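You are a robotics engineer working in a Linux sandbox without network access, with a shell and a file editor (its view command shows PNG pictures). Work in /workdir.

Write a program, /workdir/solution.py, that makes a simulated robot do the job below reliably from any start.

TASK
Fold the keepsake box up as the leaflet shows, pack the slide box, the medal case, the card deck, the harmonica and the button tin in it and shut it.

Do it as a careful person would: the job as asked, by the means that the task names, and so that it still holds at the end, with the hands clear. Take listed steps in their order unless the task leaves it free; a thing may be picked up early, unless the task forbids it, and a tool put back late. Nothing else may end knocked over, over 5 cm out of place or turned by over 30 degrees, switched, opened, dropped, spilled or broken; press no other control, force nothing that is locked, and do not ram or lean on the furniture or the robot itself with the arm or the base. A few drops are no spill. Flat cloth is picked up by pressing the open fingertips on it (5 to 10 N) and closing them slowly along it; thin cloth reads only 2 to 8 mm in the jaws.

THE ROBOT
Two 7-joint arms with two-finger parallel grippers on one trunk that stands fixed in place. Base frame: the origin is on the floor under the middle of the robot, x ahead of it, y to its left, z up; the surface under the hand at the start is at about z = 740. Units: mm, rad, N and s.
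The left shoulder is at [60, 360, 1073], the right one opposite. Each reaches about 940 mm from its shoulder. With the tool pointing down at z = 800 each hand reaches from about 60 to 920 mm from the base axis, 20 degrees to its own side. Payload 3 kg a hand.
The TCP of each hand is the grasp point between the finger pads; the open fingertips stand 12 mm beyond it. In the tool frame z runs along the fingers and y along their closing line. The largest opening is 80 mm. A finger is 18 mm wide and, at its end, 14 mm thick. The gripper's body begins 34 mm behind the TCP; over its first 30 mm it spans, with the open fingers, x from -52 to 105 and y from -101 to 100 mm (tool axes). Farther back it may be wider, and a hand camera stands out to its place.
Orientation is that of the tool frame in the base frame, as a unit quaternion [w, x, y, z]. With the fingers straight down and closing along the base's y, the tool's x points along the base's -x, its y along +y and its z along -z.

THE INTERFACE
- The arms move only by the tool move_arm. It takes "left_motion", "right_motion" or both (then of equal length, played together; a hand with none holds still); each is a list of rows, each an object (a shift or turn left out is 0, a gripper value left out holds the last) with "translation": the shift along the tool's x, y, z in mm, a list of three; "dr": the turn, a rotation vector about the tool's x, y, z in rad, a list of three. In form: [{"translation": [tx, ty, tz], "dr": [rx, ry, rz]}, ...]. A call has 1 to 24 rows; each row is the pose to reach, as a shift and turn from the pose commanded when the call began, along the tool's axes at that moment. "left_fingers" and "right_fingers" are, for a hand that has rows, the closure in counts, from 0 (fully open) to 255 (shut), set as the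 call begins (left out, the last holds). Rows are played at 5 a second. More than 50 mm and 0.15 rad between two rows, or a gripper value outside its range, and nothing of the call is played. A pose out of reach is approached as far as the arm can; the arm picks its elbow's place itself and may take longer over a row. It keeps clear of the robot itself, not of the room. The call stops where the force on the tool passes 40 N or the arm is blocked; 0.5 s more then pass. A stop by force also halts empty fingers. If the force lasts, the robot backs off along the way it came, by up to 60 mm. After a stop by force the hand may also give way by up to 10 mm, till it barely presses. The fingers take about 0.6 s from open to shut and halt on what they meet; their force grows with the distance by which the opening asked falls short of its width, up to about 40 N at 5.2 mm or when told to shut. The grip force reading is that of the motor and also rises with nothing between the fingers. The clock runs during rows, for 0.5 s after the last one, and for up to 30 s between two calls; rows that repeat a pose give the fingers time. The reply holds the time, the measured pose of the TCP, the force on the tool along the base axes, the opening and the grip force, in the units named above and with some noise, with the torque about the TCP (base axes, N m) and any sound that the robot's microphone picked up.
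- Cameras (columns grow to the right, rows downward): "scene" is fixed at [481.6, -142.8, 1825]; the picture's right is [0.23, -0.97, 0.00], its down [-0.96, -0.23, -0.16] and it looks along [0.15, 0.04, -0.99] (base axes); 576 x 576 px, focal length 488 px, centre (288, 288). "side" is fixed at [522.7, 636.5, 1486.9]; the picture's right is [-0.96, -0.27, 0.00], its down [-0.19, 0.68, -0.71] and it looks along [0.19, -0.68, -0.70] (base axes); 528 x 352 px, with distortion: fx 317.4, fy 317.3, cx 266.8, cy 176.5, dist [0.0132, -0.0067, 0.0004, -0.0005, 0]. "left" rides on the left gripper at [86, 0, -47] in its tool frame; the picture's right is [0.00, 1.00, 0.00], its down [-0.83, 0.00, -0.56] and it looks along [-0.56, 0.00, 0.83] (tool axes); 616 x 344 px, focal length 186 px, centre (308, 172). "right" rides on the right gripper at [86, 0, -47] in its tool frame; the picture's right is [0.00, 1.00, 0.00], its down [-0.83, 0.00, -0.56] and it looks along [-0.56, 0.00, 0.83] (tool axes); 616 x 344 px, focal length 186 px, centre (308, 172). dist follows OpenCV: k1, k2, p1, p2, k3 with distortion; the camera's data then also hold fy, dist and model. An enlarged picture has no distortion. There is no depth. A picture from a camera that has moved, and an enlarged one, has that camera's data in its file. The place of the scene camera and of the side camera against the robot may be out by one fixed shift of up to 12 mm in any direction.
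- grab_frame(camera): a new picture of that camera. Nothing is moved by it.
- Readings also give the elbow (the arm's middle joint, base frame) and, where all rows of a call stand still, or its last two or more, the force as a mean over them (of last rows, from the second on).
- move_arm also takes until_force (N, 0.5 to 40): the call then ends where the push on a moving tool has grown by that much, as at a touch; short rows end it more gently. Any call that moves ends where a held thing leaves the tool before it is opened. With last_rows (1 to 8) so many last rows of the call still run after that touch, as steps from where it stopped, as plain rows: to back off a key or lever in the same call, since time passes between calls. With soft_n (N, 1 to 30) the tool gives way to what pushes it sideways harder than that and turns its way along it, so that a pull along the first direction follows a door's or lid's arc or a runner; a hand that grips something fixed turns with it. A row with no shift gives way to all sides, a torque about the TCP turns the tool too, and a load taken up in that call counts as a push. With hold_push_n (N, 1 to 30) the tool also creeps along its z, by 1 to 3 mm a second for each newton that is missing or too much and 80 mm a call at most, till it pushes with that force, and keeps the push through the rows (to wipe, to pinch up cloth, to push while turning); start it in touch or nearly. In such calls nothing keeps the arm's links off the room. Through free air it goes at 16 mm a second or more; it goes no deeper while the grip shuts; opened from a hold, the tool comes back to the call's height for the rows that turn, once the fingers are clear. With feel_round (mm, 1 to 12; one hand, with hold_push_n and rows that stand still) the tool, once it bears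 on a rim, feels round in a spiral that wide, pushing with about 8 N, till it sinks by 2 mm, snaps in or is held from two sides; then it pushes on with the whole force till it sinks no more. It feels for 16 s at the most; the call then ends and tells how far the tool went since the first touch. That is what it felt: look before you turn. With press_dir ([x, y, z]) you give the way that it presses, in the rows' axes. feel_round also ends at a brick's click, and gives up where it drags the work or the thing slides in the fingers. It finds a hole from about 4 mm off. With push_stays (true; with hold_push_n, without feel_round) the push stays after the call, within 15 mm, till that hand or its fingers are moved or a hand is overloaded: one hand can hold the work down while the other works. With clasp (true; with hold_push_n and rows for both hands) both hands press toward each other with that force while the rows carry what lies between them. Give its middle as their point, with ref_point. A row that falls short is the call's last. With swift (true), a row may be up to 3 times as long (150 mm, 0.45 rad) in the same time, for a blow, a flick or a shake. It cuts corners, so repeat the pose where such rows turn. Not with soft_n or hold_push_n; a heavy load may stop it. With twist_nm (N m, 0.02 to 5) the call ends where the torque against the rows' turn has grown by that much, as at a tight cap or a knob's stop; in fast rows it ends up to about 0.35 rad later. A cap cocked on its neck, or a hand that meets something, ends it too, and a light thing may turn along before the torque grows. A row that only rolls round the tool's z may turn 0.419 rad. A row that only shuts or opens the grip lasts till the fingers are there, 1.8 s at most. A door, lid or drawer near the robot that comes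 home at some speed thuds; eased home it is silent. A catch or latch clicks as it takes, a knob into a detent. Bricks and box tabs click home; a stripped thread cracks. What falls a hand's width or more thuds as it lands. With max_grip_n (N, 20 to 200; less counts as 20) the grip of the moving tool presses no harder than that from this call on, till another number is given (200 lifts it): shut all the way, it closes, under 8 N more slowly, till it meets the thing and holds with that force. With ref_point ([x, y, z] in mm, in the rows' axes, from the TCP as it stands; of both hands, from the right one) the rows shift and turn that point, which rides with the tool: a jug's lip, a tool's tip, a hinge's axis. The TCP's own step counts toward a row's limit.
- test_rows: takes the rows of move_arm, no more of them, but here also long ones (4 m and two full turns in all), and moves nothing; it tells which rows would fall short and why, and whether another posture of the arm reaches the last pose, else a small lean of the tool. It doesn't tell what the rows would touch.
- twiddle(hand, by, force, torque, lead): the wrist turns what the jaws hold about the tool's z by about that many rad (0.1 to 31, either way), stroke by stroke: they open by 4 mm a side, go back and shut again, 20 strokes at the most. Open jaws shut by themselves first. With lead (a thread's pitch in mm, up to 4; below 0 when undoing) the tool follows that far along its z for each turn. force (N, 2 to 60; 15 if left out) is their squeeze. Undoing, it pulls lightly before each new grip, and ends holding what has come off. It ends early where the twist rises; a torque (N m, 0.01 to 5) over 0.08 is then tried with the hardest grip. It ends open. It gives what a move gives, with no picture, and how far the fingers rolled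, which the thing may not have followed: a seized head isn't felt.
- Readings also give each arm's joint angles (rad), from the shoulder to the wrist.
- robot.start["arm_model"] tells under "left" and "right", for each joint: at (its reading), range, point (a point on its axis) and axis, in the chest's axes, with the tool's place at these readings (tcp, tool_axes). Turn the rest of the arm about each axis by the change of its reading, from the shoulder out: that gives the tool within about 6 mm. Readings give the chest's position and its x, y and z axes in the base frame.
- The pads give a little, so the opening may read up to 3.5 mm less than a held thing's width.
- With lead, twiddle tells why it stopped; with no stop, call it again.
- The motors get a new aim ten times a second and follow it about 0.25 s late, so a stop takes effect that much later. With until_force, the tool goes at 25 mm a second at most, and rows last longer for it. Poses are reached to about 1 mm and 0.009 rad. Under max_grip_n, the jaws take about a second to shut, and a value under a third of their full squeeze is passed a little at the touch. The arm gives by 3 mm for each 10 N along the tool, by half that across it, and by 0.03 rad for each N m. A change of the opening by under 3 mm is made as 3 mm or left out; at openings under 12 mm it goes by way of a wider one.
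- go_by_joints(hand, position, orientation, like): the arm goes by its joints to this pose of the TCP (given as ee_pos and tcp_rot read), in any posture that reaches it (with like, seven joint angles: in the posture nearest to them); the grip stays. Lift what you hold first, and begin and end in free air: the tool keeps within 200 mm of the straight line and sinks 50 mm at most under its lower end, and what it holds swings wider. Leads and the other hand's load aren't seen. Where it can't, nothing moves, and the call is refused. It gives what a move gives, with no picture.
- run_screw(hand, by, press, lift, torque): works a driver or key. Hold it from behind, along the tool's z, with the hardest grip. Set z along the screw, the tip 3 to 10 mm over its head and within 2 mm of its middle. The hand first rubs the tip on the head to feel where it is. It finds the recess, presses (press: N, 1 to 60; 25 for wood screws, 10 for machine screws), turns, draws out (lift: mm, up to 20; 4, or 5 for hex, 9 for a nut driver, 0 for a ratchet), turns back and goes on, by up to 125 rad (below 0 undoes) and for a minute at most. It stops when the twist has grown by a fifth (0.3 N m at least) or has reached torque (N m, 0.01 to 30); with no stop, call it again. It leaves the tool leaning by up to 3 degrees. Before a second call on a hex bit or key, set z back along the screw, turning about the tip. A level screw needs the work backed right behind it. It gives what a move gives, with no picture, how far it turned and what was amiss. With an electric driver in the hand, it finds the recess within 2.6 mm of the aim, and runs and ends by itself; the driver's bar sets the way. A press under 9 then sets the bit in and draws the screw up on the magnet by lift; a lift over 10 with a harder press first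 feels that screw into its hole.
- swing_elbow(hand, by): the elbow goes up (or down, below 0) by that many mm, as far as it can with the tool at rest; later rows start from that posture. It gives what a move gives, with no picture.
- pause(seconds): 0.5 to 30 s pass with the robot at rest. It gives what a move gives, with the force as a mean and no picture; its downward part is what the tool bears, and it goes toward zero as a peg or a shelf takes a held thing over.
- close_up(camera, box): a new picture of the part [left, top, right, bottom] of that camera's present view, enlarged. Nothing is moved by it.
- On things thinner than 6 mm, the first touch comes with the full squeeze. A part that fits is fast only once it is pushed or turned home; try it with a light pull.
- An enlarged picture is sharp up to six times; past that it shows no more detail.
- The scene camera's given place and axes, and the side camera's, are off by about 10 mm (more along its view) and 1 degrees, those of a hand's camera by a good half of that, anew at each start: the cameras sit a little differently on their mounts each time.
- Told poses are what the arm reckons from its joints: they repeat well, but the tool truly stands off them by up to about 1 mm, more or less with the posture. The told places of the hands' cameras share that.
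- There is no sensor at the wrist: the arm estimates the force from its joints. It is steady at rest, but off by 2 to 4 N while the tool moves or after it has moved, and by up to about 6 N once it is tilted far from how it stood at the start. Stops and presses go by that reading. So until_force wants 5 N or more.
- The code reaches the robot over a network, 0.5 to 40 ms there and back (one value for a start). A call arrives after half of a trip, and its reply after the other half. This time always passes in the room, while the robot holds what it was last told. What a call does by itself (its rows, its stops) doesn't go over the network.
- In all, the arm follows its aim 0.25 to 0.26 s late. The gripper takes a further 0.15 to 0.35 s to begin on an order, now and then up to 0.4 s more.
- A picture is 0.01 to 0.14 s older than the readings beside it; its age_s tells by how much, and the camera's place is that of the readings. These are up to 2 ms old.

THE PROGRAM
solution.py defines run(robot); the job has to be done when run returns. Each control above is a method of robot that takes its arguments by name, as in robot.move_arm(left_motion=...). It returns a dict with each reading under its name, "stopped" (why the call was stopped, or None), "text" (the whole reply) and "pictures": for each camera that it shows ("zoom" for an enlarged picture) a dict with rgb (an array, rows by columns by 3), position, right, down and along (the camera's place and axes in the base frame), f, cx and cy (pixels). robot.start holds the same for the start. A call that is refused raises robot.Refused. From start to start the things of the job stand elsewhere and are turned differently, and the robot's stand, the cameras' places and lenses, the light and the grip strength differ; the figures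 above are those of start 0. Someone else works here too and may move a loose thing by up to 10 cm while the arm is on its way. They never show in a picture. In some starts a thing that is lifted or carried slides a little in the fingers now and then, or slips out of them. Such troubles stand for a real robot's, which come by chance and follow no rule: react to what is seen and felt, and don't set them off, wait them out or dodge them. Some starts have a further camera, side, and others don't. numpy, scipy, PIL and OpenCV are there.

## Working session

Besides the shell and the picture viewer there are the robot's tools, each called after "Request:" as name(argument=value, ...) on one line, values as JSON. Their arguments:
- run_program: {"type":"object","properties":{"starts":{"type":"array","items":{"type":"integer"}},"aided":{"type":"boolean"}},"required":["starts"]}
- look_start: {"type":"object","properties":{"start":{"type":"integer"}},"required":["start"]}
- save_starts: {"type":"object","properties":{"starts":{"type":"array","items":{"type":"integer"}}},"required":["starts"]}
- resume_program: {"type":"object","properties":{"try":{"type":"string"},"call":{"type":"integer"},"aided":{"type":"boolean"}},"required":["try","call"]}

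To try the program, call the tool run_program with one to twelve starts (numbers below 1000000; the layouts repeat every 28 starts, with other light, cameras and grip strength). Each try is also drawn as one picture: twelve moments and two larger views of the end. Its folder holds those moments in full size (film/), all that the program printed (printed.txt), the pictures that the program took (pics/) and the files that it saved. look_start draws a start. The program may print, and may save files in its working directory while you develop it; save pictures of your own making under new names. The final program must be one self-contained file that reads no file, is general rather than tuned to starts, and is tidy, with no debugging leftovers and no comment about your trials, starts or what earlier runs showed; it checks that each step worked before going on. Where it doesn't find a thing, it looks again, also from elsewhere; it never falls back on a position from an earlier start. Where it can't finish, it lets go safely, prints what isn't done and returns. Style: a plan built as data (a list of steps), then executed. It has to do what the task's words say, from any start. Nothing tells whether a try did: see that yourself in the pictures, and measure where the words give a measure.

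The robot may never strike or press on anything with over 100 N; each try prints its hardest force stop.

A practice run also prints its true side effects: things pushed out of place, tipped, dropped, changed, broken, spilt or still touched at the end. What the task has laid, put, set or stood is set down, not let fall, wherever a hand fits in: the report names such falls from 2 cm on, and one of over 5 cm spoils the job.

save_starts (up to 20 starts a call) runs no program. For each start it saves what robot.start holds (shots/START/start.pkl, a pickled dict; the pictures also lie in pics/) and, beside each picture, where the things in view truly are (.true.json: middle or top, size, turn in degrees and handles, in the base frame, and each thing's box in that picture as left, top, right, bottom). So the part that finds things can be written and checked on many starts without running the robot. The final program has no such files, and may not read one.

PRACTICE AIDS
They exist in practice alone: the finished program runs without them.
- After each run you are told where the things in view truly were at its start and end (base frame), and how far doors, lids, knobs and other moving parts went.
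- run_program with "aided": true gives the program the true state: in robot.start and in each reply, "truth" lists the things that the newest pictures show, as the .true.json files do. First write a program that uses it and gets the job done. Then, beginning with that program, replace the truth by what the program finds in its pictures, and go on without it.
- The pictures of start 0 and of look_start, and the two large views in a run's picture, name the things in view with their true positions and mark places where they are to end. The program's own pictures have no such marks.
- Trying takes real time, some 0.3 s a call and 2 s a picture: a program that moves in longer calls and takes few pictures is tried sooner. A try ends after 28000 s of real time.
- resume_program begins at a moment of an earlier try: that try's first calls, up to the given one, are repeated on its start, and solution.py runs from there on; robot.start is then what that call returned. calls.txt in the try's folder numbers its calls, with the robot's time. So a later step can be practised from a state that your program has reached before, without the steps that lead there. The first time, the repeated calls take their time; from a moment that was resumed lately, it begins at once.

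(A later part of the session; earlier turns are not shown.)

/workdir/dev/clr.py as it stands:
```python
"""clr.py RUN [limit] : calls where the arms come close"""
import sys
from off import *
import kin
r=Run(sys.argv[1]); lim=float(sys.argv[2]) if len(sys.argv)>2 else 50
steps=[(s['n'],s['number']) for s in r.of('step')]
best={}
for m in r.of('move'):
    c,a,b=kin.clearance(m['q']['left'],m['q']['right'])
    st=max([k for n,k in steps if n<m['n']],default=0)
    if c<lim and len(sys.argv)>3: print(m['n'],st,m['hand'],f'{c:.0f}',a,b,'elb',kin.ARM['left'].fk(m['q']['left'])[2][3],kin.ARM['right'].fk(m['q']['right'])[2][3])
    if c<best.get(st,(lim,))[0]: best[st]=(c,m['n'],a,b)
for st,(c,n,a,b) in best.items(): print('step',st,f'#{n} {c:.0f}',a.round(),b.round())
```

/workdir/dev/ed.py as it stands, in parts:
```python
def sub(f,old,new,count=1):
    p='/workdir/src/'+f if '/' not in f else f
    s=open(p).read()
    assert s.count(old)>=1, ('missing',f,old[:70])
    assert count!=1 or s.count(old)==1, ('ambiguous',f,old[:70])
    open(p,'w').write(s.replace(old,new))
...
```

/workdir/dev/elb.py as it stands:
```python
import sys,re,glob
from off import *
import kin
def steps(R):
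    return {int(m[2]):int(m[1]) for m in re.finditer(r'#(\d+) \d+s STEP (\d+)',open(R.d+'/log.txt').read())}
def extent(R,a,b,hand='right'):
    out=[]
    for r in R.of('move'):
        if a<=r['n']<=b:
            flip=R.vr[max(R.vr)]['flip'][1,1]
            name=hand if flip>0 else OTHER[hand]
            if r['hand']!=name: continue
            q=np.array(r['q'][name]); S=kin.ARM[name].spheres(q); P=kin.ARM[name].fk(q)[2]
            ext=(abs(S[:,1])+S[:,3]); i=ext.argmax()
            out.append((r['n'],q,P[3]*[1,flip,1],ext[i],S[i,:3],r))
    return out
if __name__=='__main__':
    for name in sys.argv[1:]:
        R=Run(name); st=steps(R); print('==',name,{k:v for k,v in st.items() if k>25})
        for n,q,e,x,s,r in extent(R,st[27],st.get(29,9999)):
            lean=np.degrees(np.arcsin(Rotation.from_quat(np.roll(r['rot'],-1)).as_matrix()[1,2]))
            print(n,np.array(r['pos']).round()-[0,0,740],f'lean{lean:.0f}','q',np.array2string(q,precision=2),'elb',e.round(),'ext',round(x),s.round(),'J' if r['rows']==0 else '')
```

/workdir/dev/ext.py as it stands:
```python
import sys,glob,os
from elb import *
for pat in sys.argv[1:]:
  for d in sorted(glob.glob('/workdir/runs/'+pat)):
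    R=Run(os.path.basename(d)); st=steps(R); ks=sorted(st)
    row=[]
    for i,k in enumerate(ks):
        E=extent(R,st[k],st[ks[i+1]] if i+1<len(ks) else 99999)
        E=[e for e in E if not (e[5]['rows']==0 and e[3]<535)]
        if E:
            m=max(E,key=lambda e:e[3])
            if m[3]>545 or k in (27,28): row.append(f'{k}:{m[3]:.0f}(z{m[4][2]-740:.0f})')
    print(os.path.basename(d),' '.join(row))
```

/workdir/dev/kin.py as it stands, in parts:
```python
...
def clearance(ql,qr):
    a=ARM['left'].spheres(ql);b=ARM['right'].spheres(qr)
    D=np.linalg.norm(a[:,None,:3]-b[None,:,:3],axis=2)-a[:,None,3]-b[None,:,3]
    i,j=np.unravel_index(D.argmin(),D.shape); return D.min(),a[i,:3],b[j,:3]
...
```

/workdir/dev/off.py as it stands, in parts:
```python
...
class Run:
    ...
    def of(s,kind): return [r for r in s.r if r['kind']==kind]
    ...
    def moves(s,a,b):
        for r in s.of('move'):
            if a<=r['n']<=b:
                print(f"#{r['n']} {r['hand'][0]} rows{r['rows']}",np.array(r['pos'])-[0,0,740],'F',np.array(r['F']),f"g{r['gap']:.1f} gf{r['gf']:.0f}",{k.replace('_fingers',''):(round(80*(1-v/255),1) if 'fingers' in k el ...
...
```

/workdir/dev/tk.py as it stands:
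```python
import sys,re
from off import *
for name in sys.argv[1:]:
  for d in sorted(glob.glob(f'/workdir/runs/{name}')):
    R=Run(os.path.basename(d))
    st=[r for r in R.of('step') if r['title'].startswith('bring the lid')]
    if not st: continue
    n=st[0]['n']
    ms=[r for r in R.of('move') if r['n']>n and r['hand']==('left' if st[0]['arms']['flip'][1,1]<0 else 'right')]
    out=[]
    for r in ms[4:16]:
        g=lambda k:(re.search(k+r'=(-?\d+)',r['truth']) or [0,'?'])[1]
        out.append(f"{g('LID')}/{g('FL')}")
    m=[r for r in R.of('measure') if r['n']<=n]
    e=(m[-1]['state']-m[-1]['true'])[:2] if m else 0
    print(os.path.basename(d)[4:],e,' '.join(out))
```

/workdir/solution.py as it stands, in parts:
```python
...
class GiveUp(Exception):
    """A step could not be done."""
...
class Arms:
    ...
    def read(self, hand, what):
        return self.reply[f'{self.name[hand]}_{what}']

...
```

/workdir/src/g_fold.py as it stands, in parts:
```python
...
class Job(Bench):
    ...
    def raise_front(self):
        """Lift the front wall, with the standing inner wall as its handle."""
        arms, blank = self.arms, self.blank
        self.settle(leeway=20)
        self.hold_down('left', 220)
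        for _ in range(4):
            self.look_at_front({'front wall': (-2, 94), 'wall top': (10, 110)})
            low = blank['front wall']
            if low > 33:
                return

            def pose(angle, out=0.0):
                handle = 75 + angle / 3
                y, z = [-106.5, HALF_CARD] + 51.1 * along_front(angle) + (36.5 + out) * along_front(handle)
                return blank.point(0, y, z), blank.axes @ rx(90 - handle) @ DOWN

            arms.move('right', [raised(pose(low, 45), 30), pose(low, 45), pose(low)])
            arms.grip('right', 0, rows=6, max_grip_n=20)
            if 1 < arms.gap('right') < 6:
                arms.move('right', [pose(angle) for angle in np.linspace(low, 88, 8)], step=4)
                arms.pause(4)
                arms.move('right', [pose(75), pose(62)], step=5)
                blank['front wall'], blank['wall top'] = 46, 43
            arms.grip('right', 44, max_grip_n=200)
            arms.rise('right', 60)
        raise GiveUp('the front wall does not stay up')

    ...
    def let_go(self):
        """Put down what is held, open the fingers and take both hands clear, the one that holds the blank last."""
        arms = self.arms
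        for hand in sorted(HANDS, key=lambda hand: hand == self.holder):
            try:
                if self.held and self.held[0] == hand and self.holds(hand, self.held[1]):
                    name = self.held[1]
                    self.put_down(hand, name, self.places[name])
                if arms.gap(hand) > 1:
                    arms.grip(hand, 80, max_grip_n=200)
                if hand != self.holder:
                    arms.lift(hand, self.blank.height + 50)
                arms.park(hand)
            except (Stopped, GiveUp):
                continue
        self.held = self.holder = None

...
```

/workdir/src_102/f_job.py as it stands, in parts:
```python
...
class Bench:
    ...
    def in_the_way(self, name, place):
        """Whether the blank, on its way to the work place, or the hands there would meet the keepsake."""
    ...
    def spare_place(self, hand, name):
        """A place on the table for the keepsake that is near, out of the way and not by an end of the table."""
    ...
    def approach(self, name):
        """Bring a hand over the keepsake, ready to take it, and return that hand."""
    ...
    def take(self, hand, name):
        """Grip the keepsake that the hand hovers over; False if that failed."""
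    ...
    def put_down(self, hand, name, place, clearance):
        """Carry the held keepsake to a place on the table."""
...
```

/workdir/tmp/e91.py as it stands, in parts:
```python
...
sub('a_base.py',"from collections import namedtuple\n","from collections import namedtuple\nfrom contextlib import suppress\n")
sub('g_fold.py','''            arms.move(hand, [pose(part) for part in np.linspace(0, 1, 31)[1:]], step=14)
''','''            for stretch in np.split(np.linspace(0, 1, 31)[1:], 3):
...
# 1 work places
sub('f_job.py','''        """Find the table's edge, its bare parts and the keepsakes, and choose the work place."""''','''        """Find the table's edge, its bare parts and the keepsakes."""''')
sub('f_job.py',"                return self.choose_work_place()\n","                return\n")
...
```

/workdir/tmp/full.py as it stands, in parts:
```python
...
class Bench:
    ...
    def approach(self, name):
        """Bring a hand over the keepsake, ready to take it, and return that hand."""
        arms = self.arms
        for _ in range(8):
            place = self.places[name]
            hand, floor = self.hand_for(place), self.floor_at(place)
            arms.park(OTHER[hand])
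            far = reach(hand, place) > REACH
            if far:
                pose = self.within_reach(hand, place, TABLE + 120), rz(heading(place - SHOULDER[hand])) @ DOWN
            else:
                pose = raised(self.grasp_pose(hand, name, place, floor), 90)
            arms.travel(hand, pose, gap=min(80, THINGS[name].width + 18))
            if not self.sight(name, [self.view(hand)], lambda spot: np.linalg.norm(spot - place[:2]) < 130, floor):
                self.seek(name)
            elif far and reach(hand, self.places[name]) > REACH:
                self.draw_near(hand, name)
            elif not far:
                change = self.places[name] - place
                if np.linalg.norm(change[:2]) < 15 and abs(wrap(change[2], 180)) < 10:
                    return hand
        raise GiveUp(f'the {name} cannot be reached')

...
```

```bash
cd /workdir/dev && python3 ext.py '103_start*'; python3 tk.py '103_start*' | cut -c1-170; cd ../runs; for d in 103_start*; do echo "$d: seek $(grep -c '> seek' $d/log.txt) slide $(grep -c '> slide' $d/log.txt) takeF $(grep -c 'take False' $d/log.txt) letgo $(grep -c '> let_go' $d/log.txt) measF $(grep -c 'measure FAILED' $d/log.txt) sightF $(grep -c 'sight.*FAILED' $d/log.txt) elbow $(grep -c ' elbow ' $d/log.txt) refused $(grep -c REFUSED $d/log.txt) reach $(grep -c 'out of reach' $d/log.txt)"; done
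```

```text
103_start113 27:506(z610) 28:528(z532)
103_start114 23:610(z160) 27:506(z652) 28:529(z532)
103_start115 27:483(z391) 28:528(z533)
103_start116 27:522(z646) 28:528(z531)
103_start118 24:630(z228) 27:485(z614) 28:528(z532)
103_start120 27:499(z624) 28:528(z533)
103_start124 27:507(z602) 28:547(z530)
103_start125 25:563(z97) 27:486(z658) 28:532(z532)
103_start67 23:556(z297) 27:481(z630) 28:529(z532)
103_start87 27:477(z392) 28:528(z533)
103_start89 25:582(z91) 27:520(z647) 28:528(z532)
103_start93 23:604(z97) 25:548(z217) 27:477(z393) 28:532(z533)
start113 [-0.1 -1. ] 70/57 70/57 70/57 71/59 72/72 73/84 76/101 80/103 82/98 84/91 85/91 85/91
start114 [-1.3 -4.4] 71/57 70/57 71/57 72/58 74/70 76/83 77/106 81/106 83/103 85/95 85/91 86/91
start115 [-0.2 -6.3] 70/54 70/54 70/54 72/62 73/77 74/92 77/112 80/112 83/108 84/100 83/92 84/91
start116 [-1.1 -5.1] 71/54 71/54 71/54 72/61 74/74 75/87 77/108 81/109 83/107 85/97 85/91 85/91
start118 [-1.1  1. ] 71/56 70/56 71/56 74/58 75/71 76/86 77/106 80/108 83/106 85/95 85/91 85/91
start120 [-2.4 -4.8] 70/56 70/56 70/56 71/60 72/75 73/87 75/105 80/107 82/105 83/96 84/92 84/91
start124 [ 0.7 -4.3] 70/57 70/57 70/57 72/60 73/72 74/87 76/105 80/108 83/105 84/95 84/92 85/91
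start125 [-0.3 -3.4] 71/56 71/56 71/56 73/61 75/71 77/85 78/108 82/110 84/104 85/94 85/92 86/91
start67 [ 2.3 -4.7] 71/56 71/56 71/56 73/57 74/71 75/86 77/106 81/106 84/104 85/94 85/91 86/91
start87 [-0.4 -2.1] 71/55 71/54 71/54 72/57 73/73 74/85 77/103 80/104 83/98 85/92 85/91 85/91
start89 [-1.7 -3.3] 70/55 70/55 70/55 71/60 72/72 74/85 77/102 80/104 83/98 84/91 85/91 85/91
start93 [ 0.2 -1.3] 70/57 70/56 70/56 72/61 73/75 74/89 77/108 80/109 83/102 85/100 85/91 85/91
103_start113: seek 1 slide 2 takeF 1 letgo 1 measF 0 sightF 0 elbow 1 refused 0 reach 1
103_start114: seek 0 slide 2 takeF 1 letgo 0 measF 0 sightF 1 elbow 0 refused 0 reach 0
103_start115: seek 0 slide 1 takeF 1 letgo 0 measF 0 sightF 0 elbow 2 refused 0 reach 2
103_start116: seek 0 slide 0 takeF 0 letgo 0 measF 0 sightF 0 elbow 0 refused 0 reach 0
103_start118: seek 0 slide 0 takeF 1 letgo 0 measF 0 sightF 0 elbow 1 refused 0 reach 1
103_start120: seek 0 slide 2 takeF 0 letgo 0 measF 0 sightF 0 elbow 2 refused 0 reach 2
103_start124: seek 0 slide 1 takeF 0 letgo 0 measF 0 sightF 0 elbow 2 refused 0 reach 2
103_start125: seek 0 slide 1 takeF 0 letgo 0 measF 0 sightF 0 elbow 2 refused 0 reach 2
103_start67: seek 1 slide 2 takeF 1 letgo 0 measF 0 sightF 0 elbow 3 refused 0 reach 3
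103_start87: seek 0 slide 2 takeF 0 letgo 0 measF 0 sightF 0 elbow 1 refused 0 reach 1
103_start89: seek 0 slide 1 takeF 0 letgo 0 measF 0 sightF 0 elbow 0 refused 0 reach 0
103_start93: seek 0 slide 1 takeF 0 letgo 0 measF 0 sightF 0 elbow 1 refused 0 reach 1
```

View /workdir/runs/103_start93/film.png

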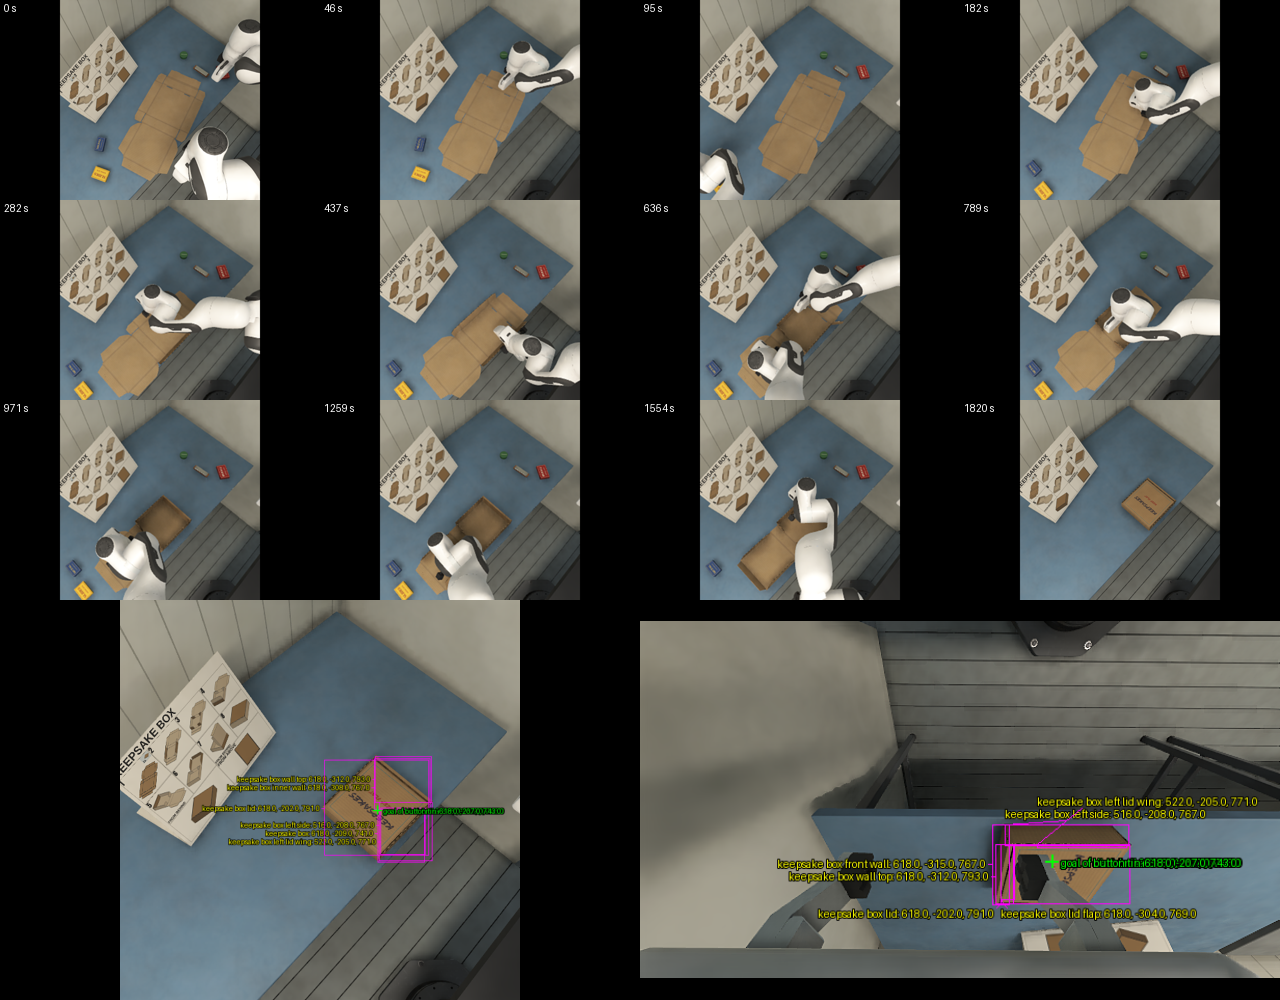

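```bash
cd /workdir/runs; f() { grep -v "held thing left" | grep -v "changed by as much" | sed -E 's/ (FW|WT|IW|NS|FS|nfe|ffe|nbe|fbe|NW|FWg)=[-0-9\/na]+//g; s/nan//g' | cut -c1-170; }; echo 113; grep -B6 -A8 '> let_go' 103_start113/log.txt | f; for s in 113 114 115 118 67; do echo "== $s"; grep -B3 -A5 'take False' 103_start$s/log.txt | f; done; echo; grep -h 'out of reach' 103_start1{13,15}/log.txt | f
```

```text
113
#307 405s  > press_over right 160
#326 434s  < press_over T 616 -31 -1
#332 439s   measure ok [0.9, 0.84] 0.1s at 615 -33 -1.0 err -1.1 -1.9 -0.0 |
#338 444s   measure ok [0.93] 0.1s at 616 -32 -0.9 err -0.4 -0.9 0.1 |
#338 444s  > press_over right 160
#353 467s   STOP move_arm stopped in row 11 (left hand): the force on the tool passed its limit at 45 N (the readings are | T 624 -36 -2
#353 467s  > let_go
#358 476s  < let_go T 627 -36 -3
#358 476s  > drag right 3.5 20
#358 476s  < drag T 627 -36 -3
#358 476s  > hold_down left 240
#361 480s   measure ok [0.65, 0.65, 0.65] 0.2s at 626 -37 -2.8 err -1.2 -0.9 0.2 |
#369 488s  < hold_down T 626 -36 -3
#375 494s   measure ok [0.66, 0.66, 0.65] 0.4s at 625 -37 -2.6 err -0.9 -0.9 0.4 |
#381 499s   measure ok [0.9] 0.0s at 626 -36 -2.6 err -0.2 0.3 0.4 |
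== 113
#1171 1625s  > look_again left
#1175 1629s   measure ok [0.98] 0.1s at 653 -29 0.3 err 0.7 -0.4 0.3 | BW=2/3 LID=-0/-2 FL=54/56
#1175 1629s  < look_again T 652 -29 0 BW=3 LID=-2 FL=56
#1175 1629s  < take False T 652 -29 0 BW=3 LID=-2 FL=56
#1178 1634s   sight medal case ok [697.2 516.7   2.2] err [-0.8 -0.3  0.2] [0.92]
#1181 1637s   sight medal case ok [697.6 517.    1.5] err [-0.4  0.  -0.5] [0.9]
#1181 1637s  > take left medal case
#1184 1643s  < take True T 652 -29 0 BW=3 LID=-2 FL=56
#1192 1654s   measure ok [0.89] 0.1s at 653 -29 0.4 err 1.3 -0.0 0.4 | BW=2/3 FL=54/
== 114
#67 86s  > look_again left
#71 91s   measure ok [0.98] 0.0s at 608 -155 26.1 err -1.8 -0.8 0.1 | 
#71 91s  < look_again T 610 -154 26 
#71 91s  < take False T 610 -154 26 
#74 96s   sight slide box ok [825.5 316.3  35.2] err [-1.5 -0.7  2.2] [0.92]
#77 99s   sight slide box ok [825.3 315.8  33. ] err [-1.7 -1.2  0. ] [0.97]
#77 99s  > spare_place left slide box
#77 99s  < spare_place [800.0, 410.0, 0.0] T 610 -154 26 
#77 99s  > take left slide box
== 115
#62 77s  > look_again right
#66 82s   measure ok [0.99] 0.0s at 671 13 -12.9 err -0.2 -1.3 0.1 | 
#66 82s  < look_again T 671 14 -13 
#66 82s  < take False T 671 14 -13 
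#69 85s   sight card deck ok [ 548.5 -356.   -12. ] err [-0.5 -0.   0. ] [0.99]
#72 87s   sight card deck ok [ 548.9 -357.2  -12. ] err [-0.1 -1.2  0. ] [0.96]
#72 87s  > spare_place right card deck
#72 87s  < spare_place [560.0, -355.0, 0.0] T 671 14 -13 
#72 87s  > take right card deck
== 118
#1093 1536s  > look_again right
#1097 1540s   measure ok [1.0] 0.1s at 596 -30 -0.4 err -0.9 -1.0 -0.4 | BW=2/3 FL=55/
#1097 1540s  < look_again T 597 -29 0 BW=3
#1097 1540s  < take False T 597 -29 0 BW=3
#1100 1544s   sight harmonica ok [ 755.4 -516.    54. ] err [-5.6  1.   1. ] [0.92]
#1103 1547s   sight harmonica ok [ 758.6 -516.1   54. ] err [-2.4  0.9  1. ] [0.98]
#1103 1547s  > take right harmonica
#1106 1552s  < take True T 597 -29 0 LID=-2 FL=56
#1115 1561s   measure ok [0.95] 0.1s at 597 -29 -0.5 err -0.3 -0.1 -0.5 | BW=2/3 FL=54/
== 67
#1103 1475s  > look_again left
#1107 1479s   measure ok [1.0] 0.1s at 638 -30 -0.4 err 0.5 -0.1 0.6 | BW=2/3 LID=-0/-2 FL=55/55
#1107 1479s  < look_again T 637 -30 -1 BW=3 LID=-2 FL=55
#1107 1479s  < take False T 637 -30 -1 BW=3 LID=-2 FL=55
#1110 1483s   sight slide box ok [621.8 491.6   0. ] err [-0.2  0.6  0. ] [1.0]
#1113 1486s   sight slide box ok [621.3 491.    0. ] err [-0.7 -0.   0. ] [0.97]
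#1113 1486s  > take left slide box
#1116 1492s  < take True T 637 -30 -1 BW=3 LID=-2 FL=55
#1124 1503s   measure ok [0.96] 0.1s at 639 -31 -0.2 err 1.7 -0.6 0.8 | BW=2/ FL=55/

#1307 1810s   extra {'right hand out of reach, approached as far as the arm can': 'row 1'}
#1377 1765s   extra {'right hand out of reach, approached as far as the arm can': 'row 1'}
#1379 1768s   extra {'right hand out of reach, approached as far as the arm can': 'row 1'}
```

```bash
cd /workdir/dev; python3 - <<'E'
from off import *
R=Run('103_start113'); R.moves(338,358)
import kin
for r in R.of('move'):
    if 338<=r['n']<=354: print(r['n'], round(kin.clearance(np.array(r['q']['left']),np.array(r['q']['right']))[0]), end='; ')
E
grep -n "^#35[2-4]" ../runs/103_start113/log.txt | cut -c1-400; sed -n 353,355p ../runs/103_start113/calls.txt | cut -c1-300; python3 clr.py 103_start113 2>/dev/null | head -20
```

```text
#339 r rows4 [472.2 -29.6  47.8] F [ 1.3 -0.2 -0.4] g0.0 gf18 {} T 616 -31 -1 NS=66 fbe=-42 
#340 r rows11 [538.3 -30.3  53.4] F [-3.7 -1.4 -0.7] g0.0 gf18 {} T 627 -30 1 tilt2 LID=1 NS=128 fbe=-42 
#341 r rows3 [541.4 -31.5  50.4] F [-1.1  0.1  0. ] g0.0 gf18 {} T 627 -30 1 NS=129 fbe=-42 
#342 r rows3 [544.3 -31.3  47.6] F [-1.2  0.1  1.9] g0.0 gf18 {} T 627 -30 1 NS=134 fbe=-42 
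#343 r rows3 [546.2 -31.1  45.8] F [-3.5 -0.5  4.5] g0.0 gf17 {} T 627 -30 1 NS=137 nfe=-3 nbe=-3 
#344 r rows3 [548.2 -31.2  43.4] F [-5.3 -0.2  8.4] g0.0 gf18 {} T 627 -30 1 NS=140 nfe=-7 nbe=-7 
#345 r rows3 [549.7 -31.2  41.7] F [-6.7  0.  10.9] g0.0 gf18 {} T 627 -30 1 NS=143 nfe=-12 nbe=-12 
#346 r rows3 [551.1 -31.2  39.8] F [-6.4 -1.4 12.7] g0.0 gf18 {} T 627 -30 1 NS=145 nfe=-18 nbe=-18 
#347 r rows3 [551.9 -31.3  38.6] F [-4.5  0.7 14.9] g0.0 gf18 {} T 627 -30 1 NS=147 nfe=-23 nbe=-24 
#348 r rows3 [553.1 -31.3  36.6] F [-3.7 -0.2 16.9] g0.0 gf18 {} T 627 -30 1 NS=149 nfe=-28 nbe=-29 
#349 r rows3 [553.7 -31.2  35.2] F [-1.4  0.  20.5] g0.0 gf18 {} T 627 -30 1 NS=151 nfe=-35 nbe=-35 
#350 r rows3 [554.7 -31.1  33.5] F [ 0.   0.  21.6] g0.0 gf18 {} T 627 -30 1 NS=153 nfe=-44 nbe=-44 
#351 r rows3 [555.8 -31.2  30.7] F [ 5.   2.  21.2] g0.0 gf18 {} T 627 -30 1 NS=157 nfe=-57 nbe=-58 
#353 r rows14 [518.  -30.2  51.2] F [ 1.3 -1.3  1.2] g0.0 gf17 {} T 624 -36 -2 NS=105 nfe=-39 nbe=-39 fbe=-42 STOP
#354 r rows2 [518.1 -30.4 103.7] F [ 0.5 -1.2 -0.4] g0.0 gf18 {} T 626 -36 -3 NS=95 nfe=-39 nbe=-39 fbe=-42 
#355 r rows1 [518.7 -30.5 129.9] F [ 1.7 -1.2 -0.2] g0.0 gf18 {} T 626 -36 -3 NS=95 nfe=-39 nbe=-39 fbe=-42 
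#356 r rows0 [ 349.8 -410.2  230.1] F [ 1.1 -1.2  1.7] g0.0 gf18 {'joints': 1} T 627 -36 -3 NS=95 nbe=-39 FS=95 fbe=-42 
#357 l rows4 [619.5 202.2 140.7] F [ 1.  -1.  -2.3] g0.0 gf0 {} T 627 -36 -3 NS=95 nbe=-39 FS=95 fbe=-42 
#358 l rows0 [350.1 409.8 230. ] F [ 2.   0.1 -1.2] g0.0 gf0 {'joints': 1} T 627 -36 -3 nfe=-39 nbe=-39 
339 108; 340 94; 341 96; 342 96; 343 95; 344 95; 345 95; 346 95; 347 96; 348 97; 349 96; 350 96; 351 96; 353 95; 354 95; 75:#353 467s   STOP move_arm stopped in row 11 (left hand): the force on the tool passed its limit at 45 N (the readings are | T 624 -36 -2 NS=105 nfe=-39 nbe=-39 fbe=-42
76:#353 467s  > let_go
353 467.4 s move_arm
354 468.4 s move_arm
355 469.1 s move_arm
step 28 #1324 43 [ 618.  -42. 1005.] [ 691. -147. 1012.]
```

```bash
cd /workdir/dev && cp -r ../src ../src_103 && python3 - <<'E'
from ed import *
sub('f_job.py','''            for _ in range(4):
                if not self.in_the_way(name, self.places[name]):
                    break
                hand = self.approach(name)
                place = self.spare_place(hand, name)
                if self.take(hand, name):
                    self.put_down(hand, name, place)
''','''            for _ in range(8):
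                if not self.in_the_way(name, self.places[name]):
                    break
                hand = self.approach(name)
                place = self.spare_place(hand, name)
                if self.take(hand, name):
                    self.put_down(hand, name, place)
            else:
                raise GiveUp(f'the {name} is still in the way')
''')
sub('g_fold.py','''            except (Stopped, GiveUp):
                continue''','''            except (Stopped, GiveUp, arms.robot.Refused):
                continue''')
E
cd /workdir && cat src/[a-g]_*.py > solution.py && wc solution.py && awk 'length>120' solution.py | wc -l && (python3 -m pyflakes solution.py || python3 -m flake8 --max-line-length 120 solution.py || python3 -m pycodestyle --max-line-length=120 solution.py) 2>&1 | head; python3 - <<'E'
import ast,re,collections
src=open('/workdir/solution.py').read(); t=ast.parse(src)
names=collections.Counter(re.findall(r'[A-Za-z_][A-Za-z_0-9]*',src))
for n in ast.walk(t):
    if isinstance(n,(ast.FunctionDef,ast.ClassDef)) and names[n.name]<2: print('unused def',n.name)
for n in t.body:
    if isinstance(n,ast.Assign):
        for x in ast.walk(n.targets[0]):
            if isinstance(x,ast.Name) and names[x.id]<2: print('unused const',x.id)
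for f in ast.walk(t):
    if isinstance(f,ast.FunctionDef):
        st={x.id for x in ast.walk(f) if isinstance(x,ast.Name) and isinstance(x.ctx,ast.Store)}|{a.arg for a in f.args.args}
        ld={x.id for x in ast.walk(f) if isinstance(x,ast.Name) and isinstance(x.ctx,ast.Load)}
        u=st-ld-{'_','self'}
        if u: print('unused in',f.name,u)
print([l for l in src.split('\n') if re.search(r'print\(|open\(|\brun\b|start|trial|debug',l) and '#' in l or 'print(' in l or 'open(' in l])
E
grep -n '#' solution.py | cut -c1-150
```

```text
 1912 10413 89177 solution.py
0
python3.13: No module named pyflakes
python3.13: No module named flake8
python3.13: No module named pycodestyle
unused def run
unused def __getitem__
unused def __setitem__
['    def footprint(self, pose):', '                 if np.linalg.norm(THINGS[name].footprint(self.places[name]) - point[:2], axis=1).min() < 10]', '        others = [THINGS[other].footprint(place) for other, place in self.places.items()', '        points = THINGS[name].footprint(place)', '            points = THINGS[name].footprint(place)', '            room = min(self.finger_room(name, place), self.room_round(THINGS[name].footprint(place), name), 12)', "            print(f'Gave up: {why}. Not done: ' + '; '.join(step[0] for step in PLAN[number:]))", "    print('The box is folded, packed and shut.')"]
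21:REACH = 775.0                       # from the shoulder, in plan, with the fingers on the table
22:DOWN = np.diag([-1.0, 1.0, -1.0])   # fingers down, closing along y, camera toward the robot
24:TIP = 11.7                          # the fingertips' end, beyond the TCP
25:FINGER = 13.5                       # a fingertip's thickness
26:HALF_FINGER = 8.75                  # half its width
82:# ---------------------------------------------------------------------------------- the arms
268:# --------------------------------------------------------------------------------- the blank
270:Panel = namedtuple('Panel', 'parent hinge out length pieces')     # the pieces are convex outlines
307:INDEX = {name: 3 + i for i, name in enumerate(HINGES)}     # a state is x, y, yaw and the hinges' angles
396:# ---------------------------------------------------------------------------------- the eyes
398:NEAR = 20.0                          # what lies nearer to a camera's plane than this is not drawn
399:CARD_WARMTH, CARD_GREEN = 0.54, 0.07    # the colour of card
633:# ----------------------------------------------------------------------------- the keepsakes
693:    table = view.table & (view.warmth < 0.45 * (blue - 0.03) / (weight + 0.1))      # steel is less blue than the table
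754:# ------------------------------------------------------------ raising a panel with one hand
756:SET = 0.587     # a crease springs back to this share of the angle that it was held at
919:# ----------------------------------------------------------------------------------- the job
921:GOOD_FIT = 0.6      # this share of the blank's silhouette has to fit the picture
936:        self.gain = {}                  # of each gripper, in N for each mm that it falls short
938:        self.work = Blank()             # where the blank is to lie while it is folded
940:        self.edge = None                # the x of the table's front edge
941:        self.places = {}                # of the keepsakes: x, y and yaw
943:        self.held = None                # the hand and the keepsake in it
944:        self.holder = None              # the hand that presses the blank down
958:    # ---- the blank
1123:    # ---- the keepsakes
1385:# The roll of the inner wall: y and z of the inner fingertip's edge, the hand's lean and its gap.
1389:# The tucking in of the flap: the angles of the lid and the flap that the fingers are set for.
1619:    # ---- packing
1662:    # ---- the lid
1693:        self.blank['back wall'] = 28        # where it springs back to, should the hand have to let go
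1811:                if arms.force('right')[2] < free + 9:       # else the flap's edge stands on the front wall
```

Request:
run_program(starts=[14,15,16,17,18,19,20,21,22,23,24,25], aided=false)

```text
start 14: the program ran to its end; ended at 307 s after 251 calls; force stops 2, the hardest at 51 N; side effects: none; picture: runs/104_start14/film.png
truly, at the start (base frame, mm): keepsake box middle [668.0, -116.0, 741.0], turned 13.0 degrees; slide box middle [597.0, 376.0, 750.0], turned 9.0 degrees; keepsake box inside top [668.0, -114.0, 743.0], turned 13.0 degrees; medal case middle [707.0, 365.0, 750.0], turned -75.0 degrees; card deck middle [542.0, -477.0, 749.0], turned -50.0 degrees; harmonica middle [780.0, -373.0, 749.0], turned -4.0 degrees; button tin middle [845.0, -484.0, 750.0], turned 66.0 degrees; keepsake box left lid wing middle [493.0, 113.0, 741.0], turned to 0.0 degrees (shut 90.0, open 0.0); keepsake box left front ear middle [575.0, -274.0, 741.0], turned to -0.0 degrees (shut 90.0, open 0.0); keepsake box left back ear middle [514.0, -17.0, 741.0], turned to 0.0 degrees (shut 90.0, open 0.0); keepsake box inner wall middle [712.0, -300.0, 741.0], turned to 0.0 degrees (shut 90.0, open 0.0); keepsake box wall top middle [705.0, -272.0, 741.0], turned to -0.0 degrees (shut 90.0, open 0.0); keepsake box lid middle [608.0, 137.0, 741.0], turned to 0.0 degrees (shut 90.0, open 0.0); keepsake box front wall middle [699.0, -244.0, 741.0], turned to -0.0 degrees (shut 90.0, open 0.0); keepsake box back wall middle [637.0, 13.0, 741.0], turned to -0.0 degrees (shut 90.0, open 0.0); keepsake box lid flap middle [580.0, 256.0, 741.0], turned to 0.0 degrees (shut 90.0, open 0.0)
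truly, at the end (base frame, mm): keepsake box middle [669.0, -115.0, 742.0], turned 14.0 degrees; slide box middle [590.0, 470.0, 750.0], turned 0.0 degrees; keepsake box inside top [669.0, -113.0, 743.0], turned 14.0 degrees; medal case middle [711.0, 456.0, 750.0], turned 0.0 degrees; card deck middle [542.0, -477.0, 749.0], turned -50.0 degrees; harmonica middle [780.0, -373.0, 749.0], turned -4.0 degrees; button tin middle [845.0, -484.0, 750.0], turned 66.0 degrees; keepsake box left front ear middle [583.0, -273.0, 758.0], turned to 0.0 degrees (shut 90.0, open 0.0); keepsake box lid flap middle [578.0, 256.0, 742.0], turned to 0.0 degrees (shut 90.0, open 0.0); keepsake box left side middle [552.0, -144.0, 758.0], turned to 40.1 degrees (shut 90.0, open 0.0); keepsake box left lid wing middle [492.0, 112.0, 742.0], turned to 0.0 degrees (shut 90.0, open 0.0); keepsake box lid middle [607.0, 137.0, 741.0], turned to 0.0 degrees (shut 90.0, open 0.0); keepsake box inner wall middle [714.0, -299.0, 742.0], turned to 0.0 degrees (shut 90.0, open 0.0); keepsake box wall top middle [708.0, -272.0, 742.0], turned to 0.0 degrees (shut 90.0, open 0.0)
truly, parts that move: keepsake box left lid wing turns from 90 (shut) to 0 (open) degrees: 0 at the start, 0 to 0 on the way, 0 at the end; keepsake box left front ear turns from 90 (shut) to 0 (open) degrees: -0 at the start, -0 to -0 on the way, 0 at the end; keepsake box left back ear turns from 90 (shut) to 0 (open) degrees: 0 at the start, 0 to 0 on the way, 0 at the end; keepsake box inner wall turns from 90 (shut) to 0 (open) degrees: 0 at the start, 0 to 0 on the way, 0 at the end; keepsake box wall top turns from 90 (shut) to 0 (open) degrees: -0 at the start, -0 to -0 on the way, 0 at the end; keepsake box lid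 turns from 90 (shut) to 0 (open) degrees: 0 at the start, 0 to 0 on the way, 0 at the end; keepsake box front wall turns from 90 (shut) to 0 (open) degrees: -0 at the start, -0 to -0 on the way, 0 at the end; keepsake box back wall turns from 90 (shut) to 0 (open) degrees: -0 at the start, -0 to -0 on the way, -0 at the end
Gave up: the blank is lost from sight. Not done: raise the near side wall; draw the blank into reach; raise the far side wall; crease the side walls upright; fold the back ears in; fold the front ears in; shift the blank till the wings lie on the table; crease the inner wall; raise the front wall; roll the inner wall into its slots; raise the far wing; raise the near wing; raise the flap; draw the box into reach; crease the back wall; fold the back wall up and open it again; pack the slide box; pack the medal case; pack the card deck; pack the harmonica; pack the button tin; draw the box along; raise the back wall and the lid; bring the lid down and tuck its flap in; press the lid shut; take the hands clear

start 15: the program ran to its end; ended at 1707 s after 1293 calls; force stops 4, the hardest at 43 N; side effects: none; picture: runs/104_start15/film.png
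truly, at the start (base frame, mm): keepsake box middle [617.0, 0.0, 741.0], turned -22.0 degrees; slide box middle [531.0, 534.0, 750.0], turned 41.0 degrees; keepsake box inside top [617.0, 2.0, 743.0], turned -22.0 degrees; medal case middle [771.0, 550.0, 750.0], turned 56.0 degrees; card deck middle [522.0, -268.0, 749.0], turned 85.0 degrees; harmonica middle [660.0, -382.0, 749.0], turned 82.0 degrees; button tin middle [883.0, -272.0, 750.0], turned 12.0 degrees; keepsake box inner wall middle [545.0, -176.0, 741.0], turned to 0.0 degrees (shut 90.0, open 0.0); keepsake box right front ear middle [684.0, -171.0, 741.0], turned to -0.0 degrees (shut 90.0, open 0.0); keepsake box wall top middle [556.0, -149.0, 741.0], turned to -0.0 degrees (shut 90.0, open 0.0); keepsake box front wall middle [567.0, -123.0, 741.0], turned to -0.0 degrees (shut 90.0, open 0.0); keepsake box left lid wing middle [607.0, 288.0, 741.0], turned to 0.0 degrees (shut 90.0, open 0.0); keepsake box right side middle [734.0, -48.0, 741.0], turned to 0.0 degrees (shut 90.0, open 0.0); keepsake box left front ear middle [449.0, -75.0, 741.0], turned to -0.0 degrees (shut 90.0, open 0.0); keepsake box left back ear middle [549.0, 170.0, 741.0], turned to 0.0 degrees (shut 90.0, open 0.0); keepsake box lid middle [715.0, 240.0, 741.0], turned to 0.0 degrees (shut 90.0, open 0.0)
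truly, at the end (base frame, mm): keepsake box middle [617.0, -214.0, 741.0], turned -1.0 degrees; slide box middle [658.0, -250.0, 753.0], turned -91.0 degrees; keepsake box inside top [618.0, -213.0, 743.0], turned -1.0 degrees; medal case middle [663.0, -169.0, 753.0], turned -92.0 degrees; card deck middle [578.0, -248.0, 752.0], turned -1.0 degrees; harmonica middle [586.0, -143.0, 752.0], turned -1.0 degrees; button tin middle [580.0, -189.0, 753.0], turned 101.0 degrees; keepsake box left front ear middle [544.0, -317.0, 767.0], turned to 89.6 degrees (shut 90.0, open 0.0); keepsake box left side middle [516.0, -213.0, 767.0], turned to 89.8 degrees (shut 90.0, open 0.0); keepsake box left lid wing middle [522.0, -209.0, 771.0], turned to 93.1 degrees (shut 90.0, open 0.0); keepsake box wall top middle [616.0, -318.0, 793.0], turned to 86.8 degrees (shut 90.0, open 0.0); keepsake box front wall middle [616.0, -321.0, 767.0], turned to 89.4 degrees (shut 90.0, open 0.0); keepsake box inner wall middle [616.0, -314.0, 768.0], turned to 92.4 degrees (shut 90.0, open 0.0); keepsake box lid flap middle [616.0, -310.0, 769.0], turned to 86.8 degrees (shut 90.0, open 0.0); keepsake box lid middle [618.0, -207.0, 791.0], turned to 93.0 degrees (shut 90.0, open 0.0); keepsake box right front ear middle [688.0, -319.0, 767.0], turned to 89.6 degrees (shut 90.0, open 0.0)
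truly, parts that move: keepsake box inner wall turns from 90 (shut) to 0 (open) degrees: 0 at the start, 0 to 120.3 on the way, 92.4 at the end; keepsake box right front ear turns from 90 (shut) to 0 (open) degrees: -0 at the start, -78 to 144.9 on the way, 89.6 at the end; keepsake box wall top turns from 90 (shut) to 0 (open) degrees: -0 at the start, -0.2 to 89.2 on the way, 86.8 at the end; keepsake box front wall turns from 90 (shut) to 0 (open) degrees: -0 at the start, -0.1 to 90.6 on the way, 89.4 at the end; keepsake box left lid wing turns from 90 (shut) to 0 (open) degrees: 0 at the start, 0 to 159.4 on the way, 93.1 at the end; keepsake box right side turns from 90 (shut) to 0 (open) degrees: 0 at the start, 0 to 162.2 on the way, 89.2 at the end; keepsake box left front ear turns from 90 (shut) to 0 (open) degrees: -0 at the start, -77.1 to 143.5 on the way, 89.6 at the end; keepsake box left back ear turns from 90 (shut) to 0 (open) degrees: 0 at the start, -77.5 to 149.9 on the way, 89.5 at the end
The box is folded, packed and shut.

start 16: the program ran to its end; ended at 1716 s after 1314 calls; force stops 3, the hardest at 43 N; side effects: none; picture: runs/104_start16/film.png
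truly, at the start (base frame, mm): keepsake box middle [633.0, -56.0, 741.0], turned 3.0 degrees; slide box middle [754.0, 427.0, 750.0], turned -132.0 degrees; keepsake box inside top [633.0, -54.0, 743.0], turned 3.0 degrees; medal case middle [927.0, 351.0, 750.0], turned 178.0 degrees; card deck middle [560.0, -491.0, 749.0], turned 23.0 degrees; harmonica middle [731.0, -436.0, 749.0], turned -93.0 degrees; button tin middle [825.0, -321.0, 750.0], turned 111.0 degrees; keepsake box inner wall middle [644.0, -245.0, 741.0], turned to 0.0 degrees (shut 90.0, open 0.0); keepsake box wall top middle [642.0, -217.0, 741.0], turned to -0.0 degrees (shut 90.0, open 0.0); keepsake box front wall middle [640.0, -188.0, 741.0], turned to -0.0 degrees (shut 90.0, open 0.0); keepsake box left front ear middle [514.0, -196.0, 741.0], turned to -0.0 degrees (shut 90.0, open 0.0); keepsake box right front ear middle [767.0, -181.0, 741.0], turned to -0.0 degrees (shut 90.0, open 0.0); keepsake box left lid wing middle [500.0, 200.0, 741.0], turned to 0.0 degrees (shut 90.0, open 0.0); keepsake box left back ear middle [498.0, 68.0, 741.0], turned to 0.0 degrees (shut 90.0, open 0.0); keepsake box lid middle [617.0, 203.0, 741.0], turned to 0.0 degrees (shut 90.0, open 0.0); keepsake box back wall middle [625.0, 76.0, 741.0], turned to -0.0 degrees (shut 90.0, open 0.0)
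truly, at the end (base frame, mm): keepsake box middle [622.0, -212.0, 741.0], turned -1.0 degrees; slide box middle [661.0, -251.0, 753.0], turned 90.0 degrees; keepsake box inside top [622.0, -210.0, 743.0], turned -1.0 degrees; medal case middle [665.0, -171.0, 753.0], turned 90.0 degrees; card deck middle [584.0, -245.0, 752.0], turned -1.0 degrees; harmonica middle [588.0, -142.0, 752.0], turned 179.0 degrees; button tin middle [581.0, -186.0, 753.0], turned -159.0 degrees; keepsake box left front ear middle [548.0, -315.0, 767.0], turned to 89.6 degrees (shut 90.0, open 0.0); keepsake box left side middle [520.0, -211.0, 767.0], turned to 89.4 degrees (shut 90.0, open 0.0); keepsake box left lid wing middle [526.0, -207.0, 771.0], turned to 93.4 degrees (shut 90.0, open 0.0); keepsake box wall top middle [621.0, -316.0, 793.0], turned to 89.7 degrees (shut 90.0, open 0.0); keepsake box front wall middle [621.0, -319.0, 767.0], turned to 89.4 degrees (shut 90.0, open 0.0); keepsake box lid flap middle [621.0, -307.0, 770.0], turned to 86.9 degrees (shut 90.0, open 0.0); keepsake box inner wall middle [621.0, -312.0, 767.0], turned to 89.5 degrees (shut 90.0, open 0.0); keepsake box lid middle [622.0, -205.0, 792.0], turned to 92.9 degrees (shut 90.0, open 0.0); keepsake box right front ear middle [693.0, -316.0, 767.0], turned to 89.6 degrees (shut 90.0, open 0.0)
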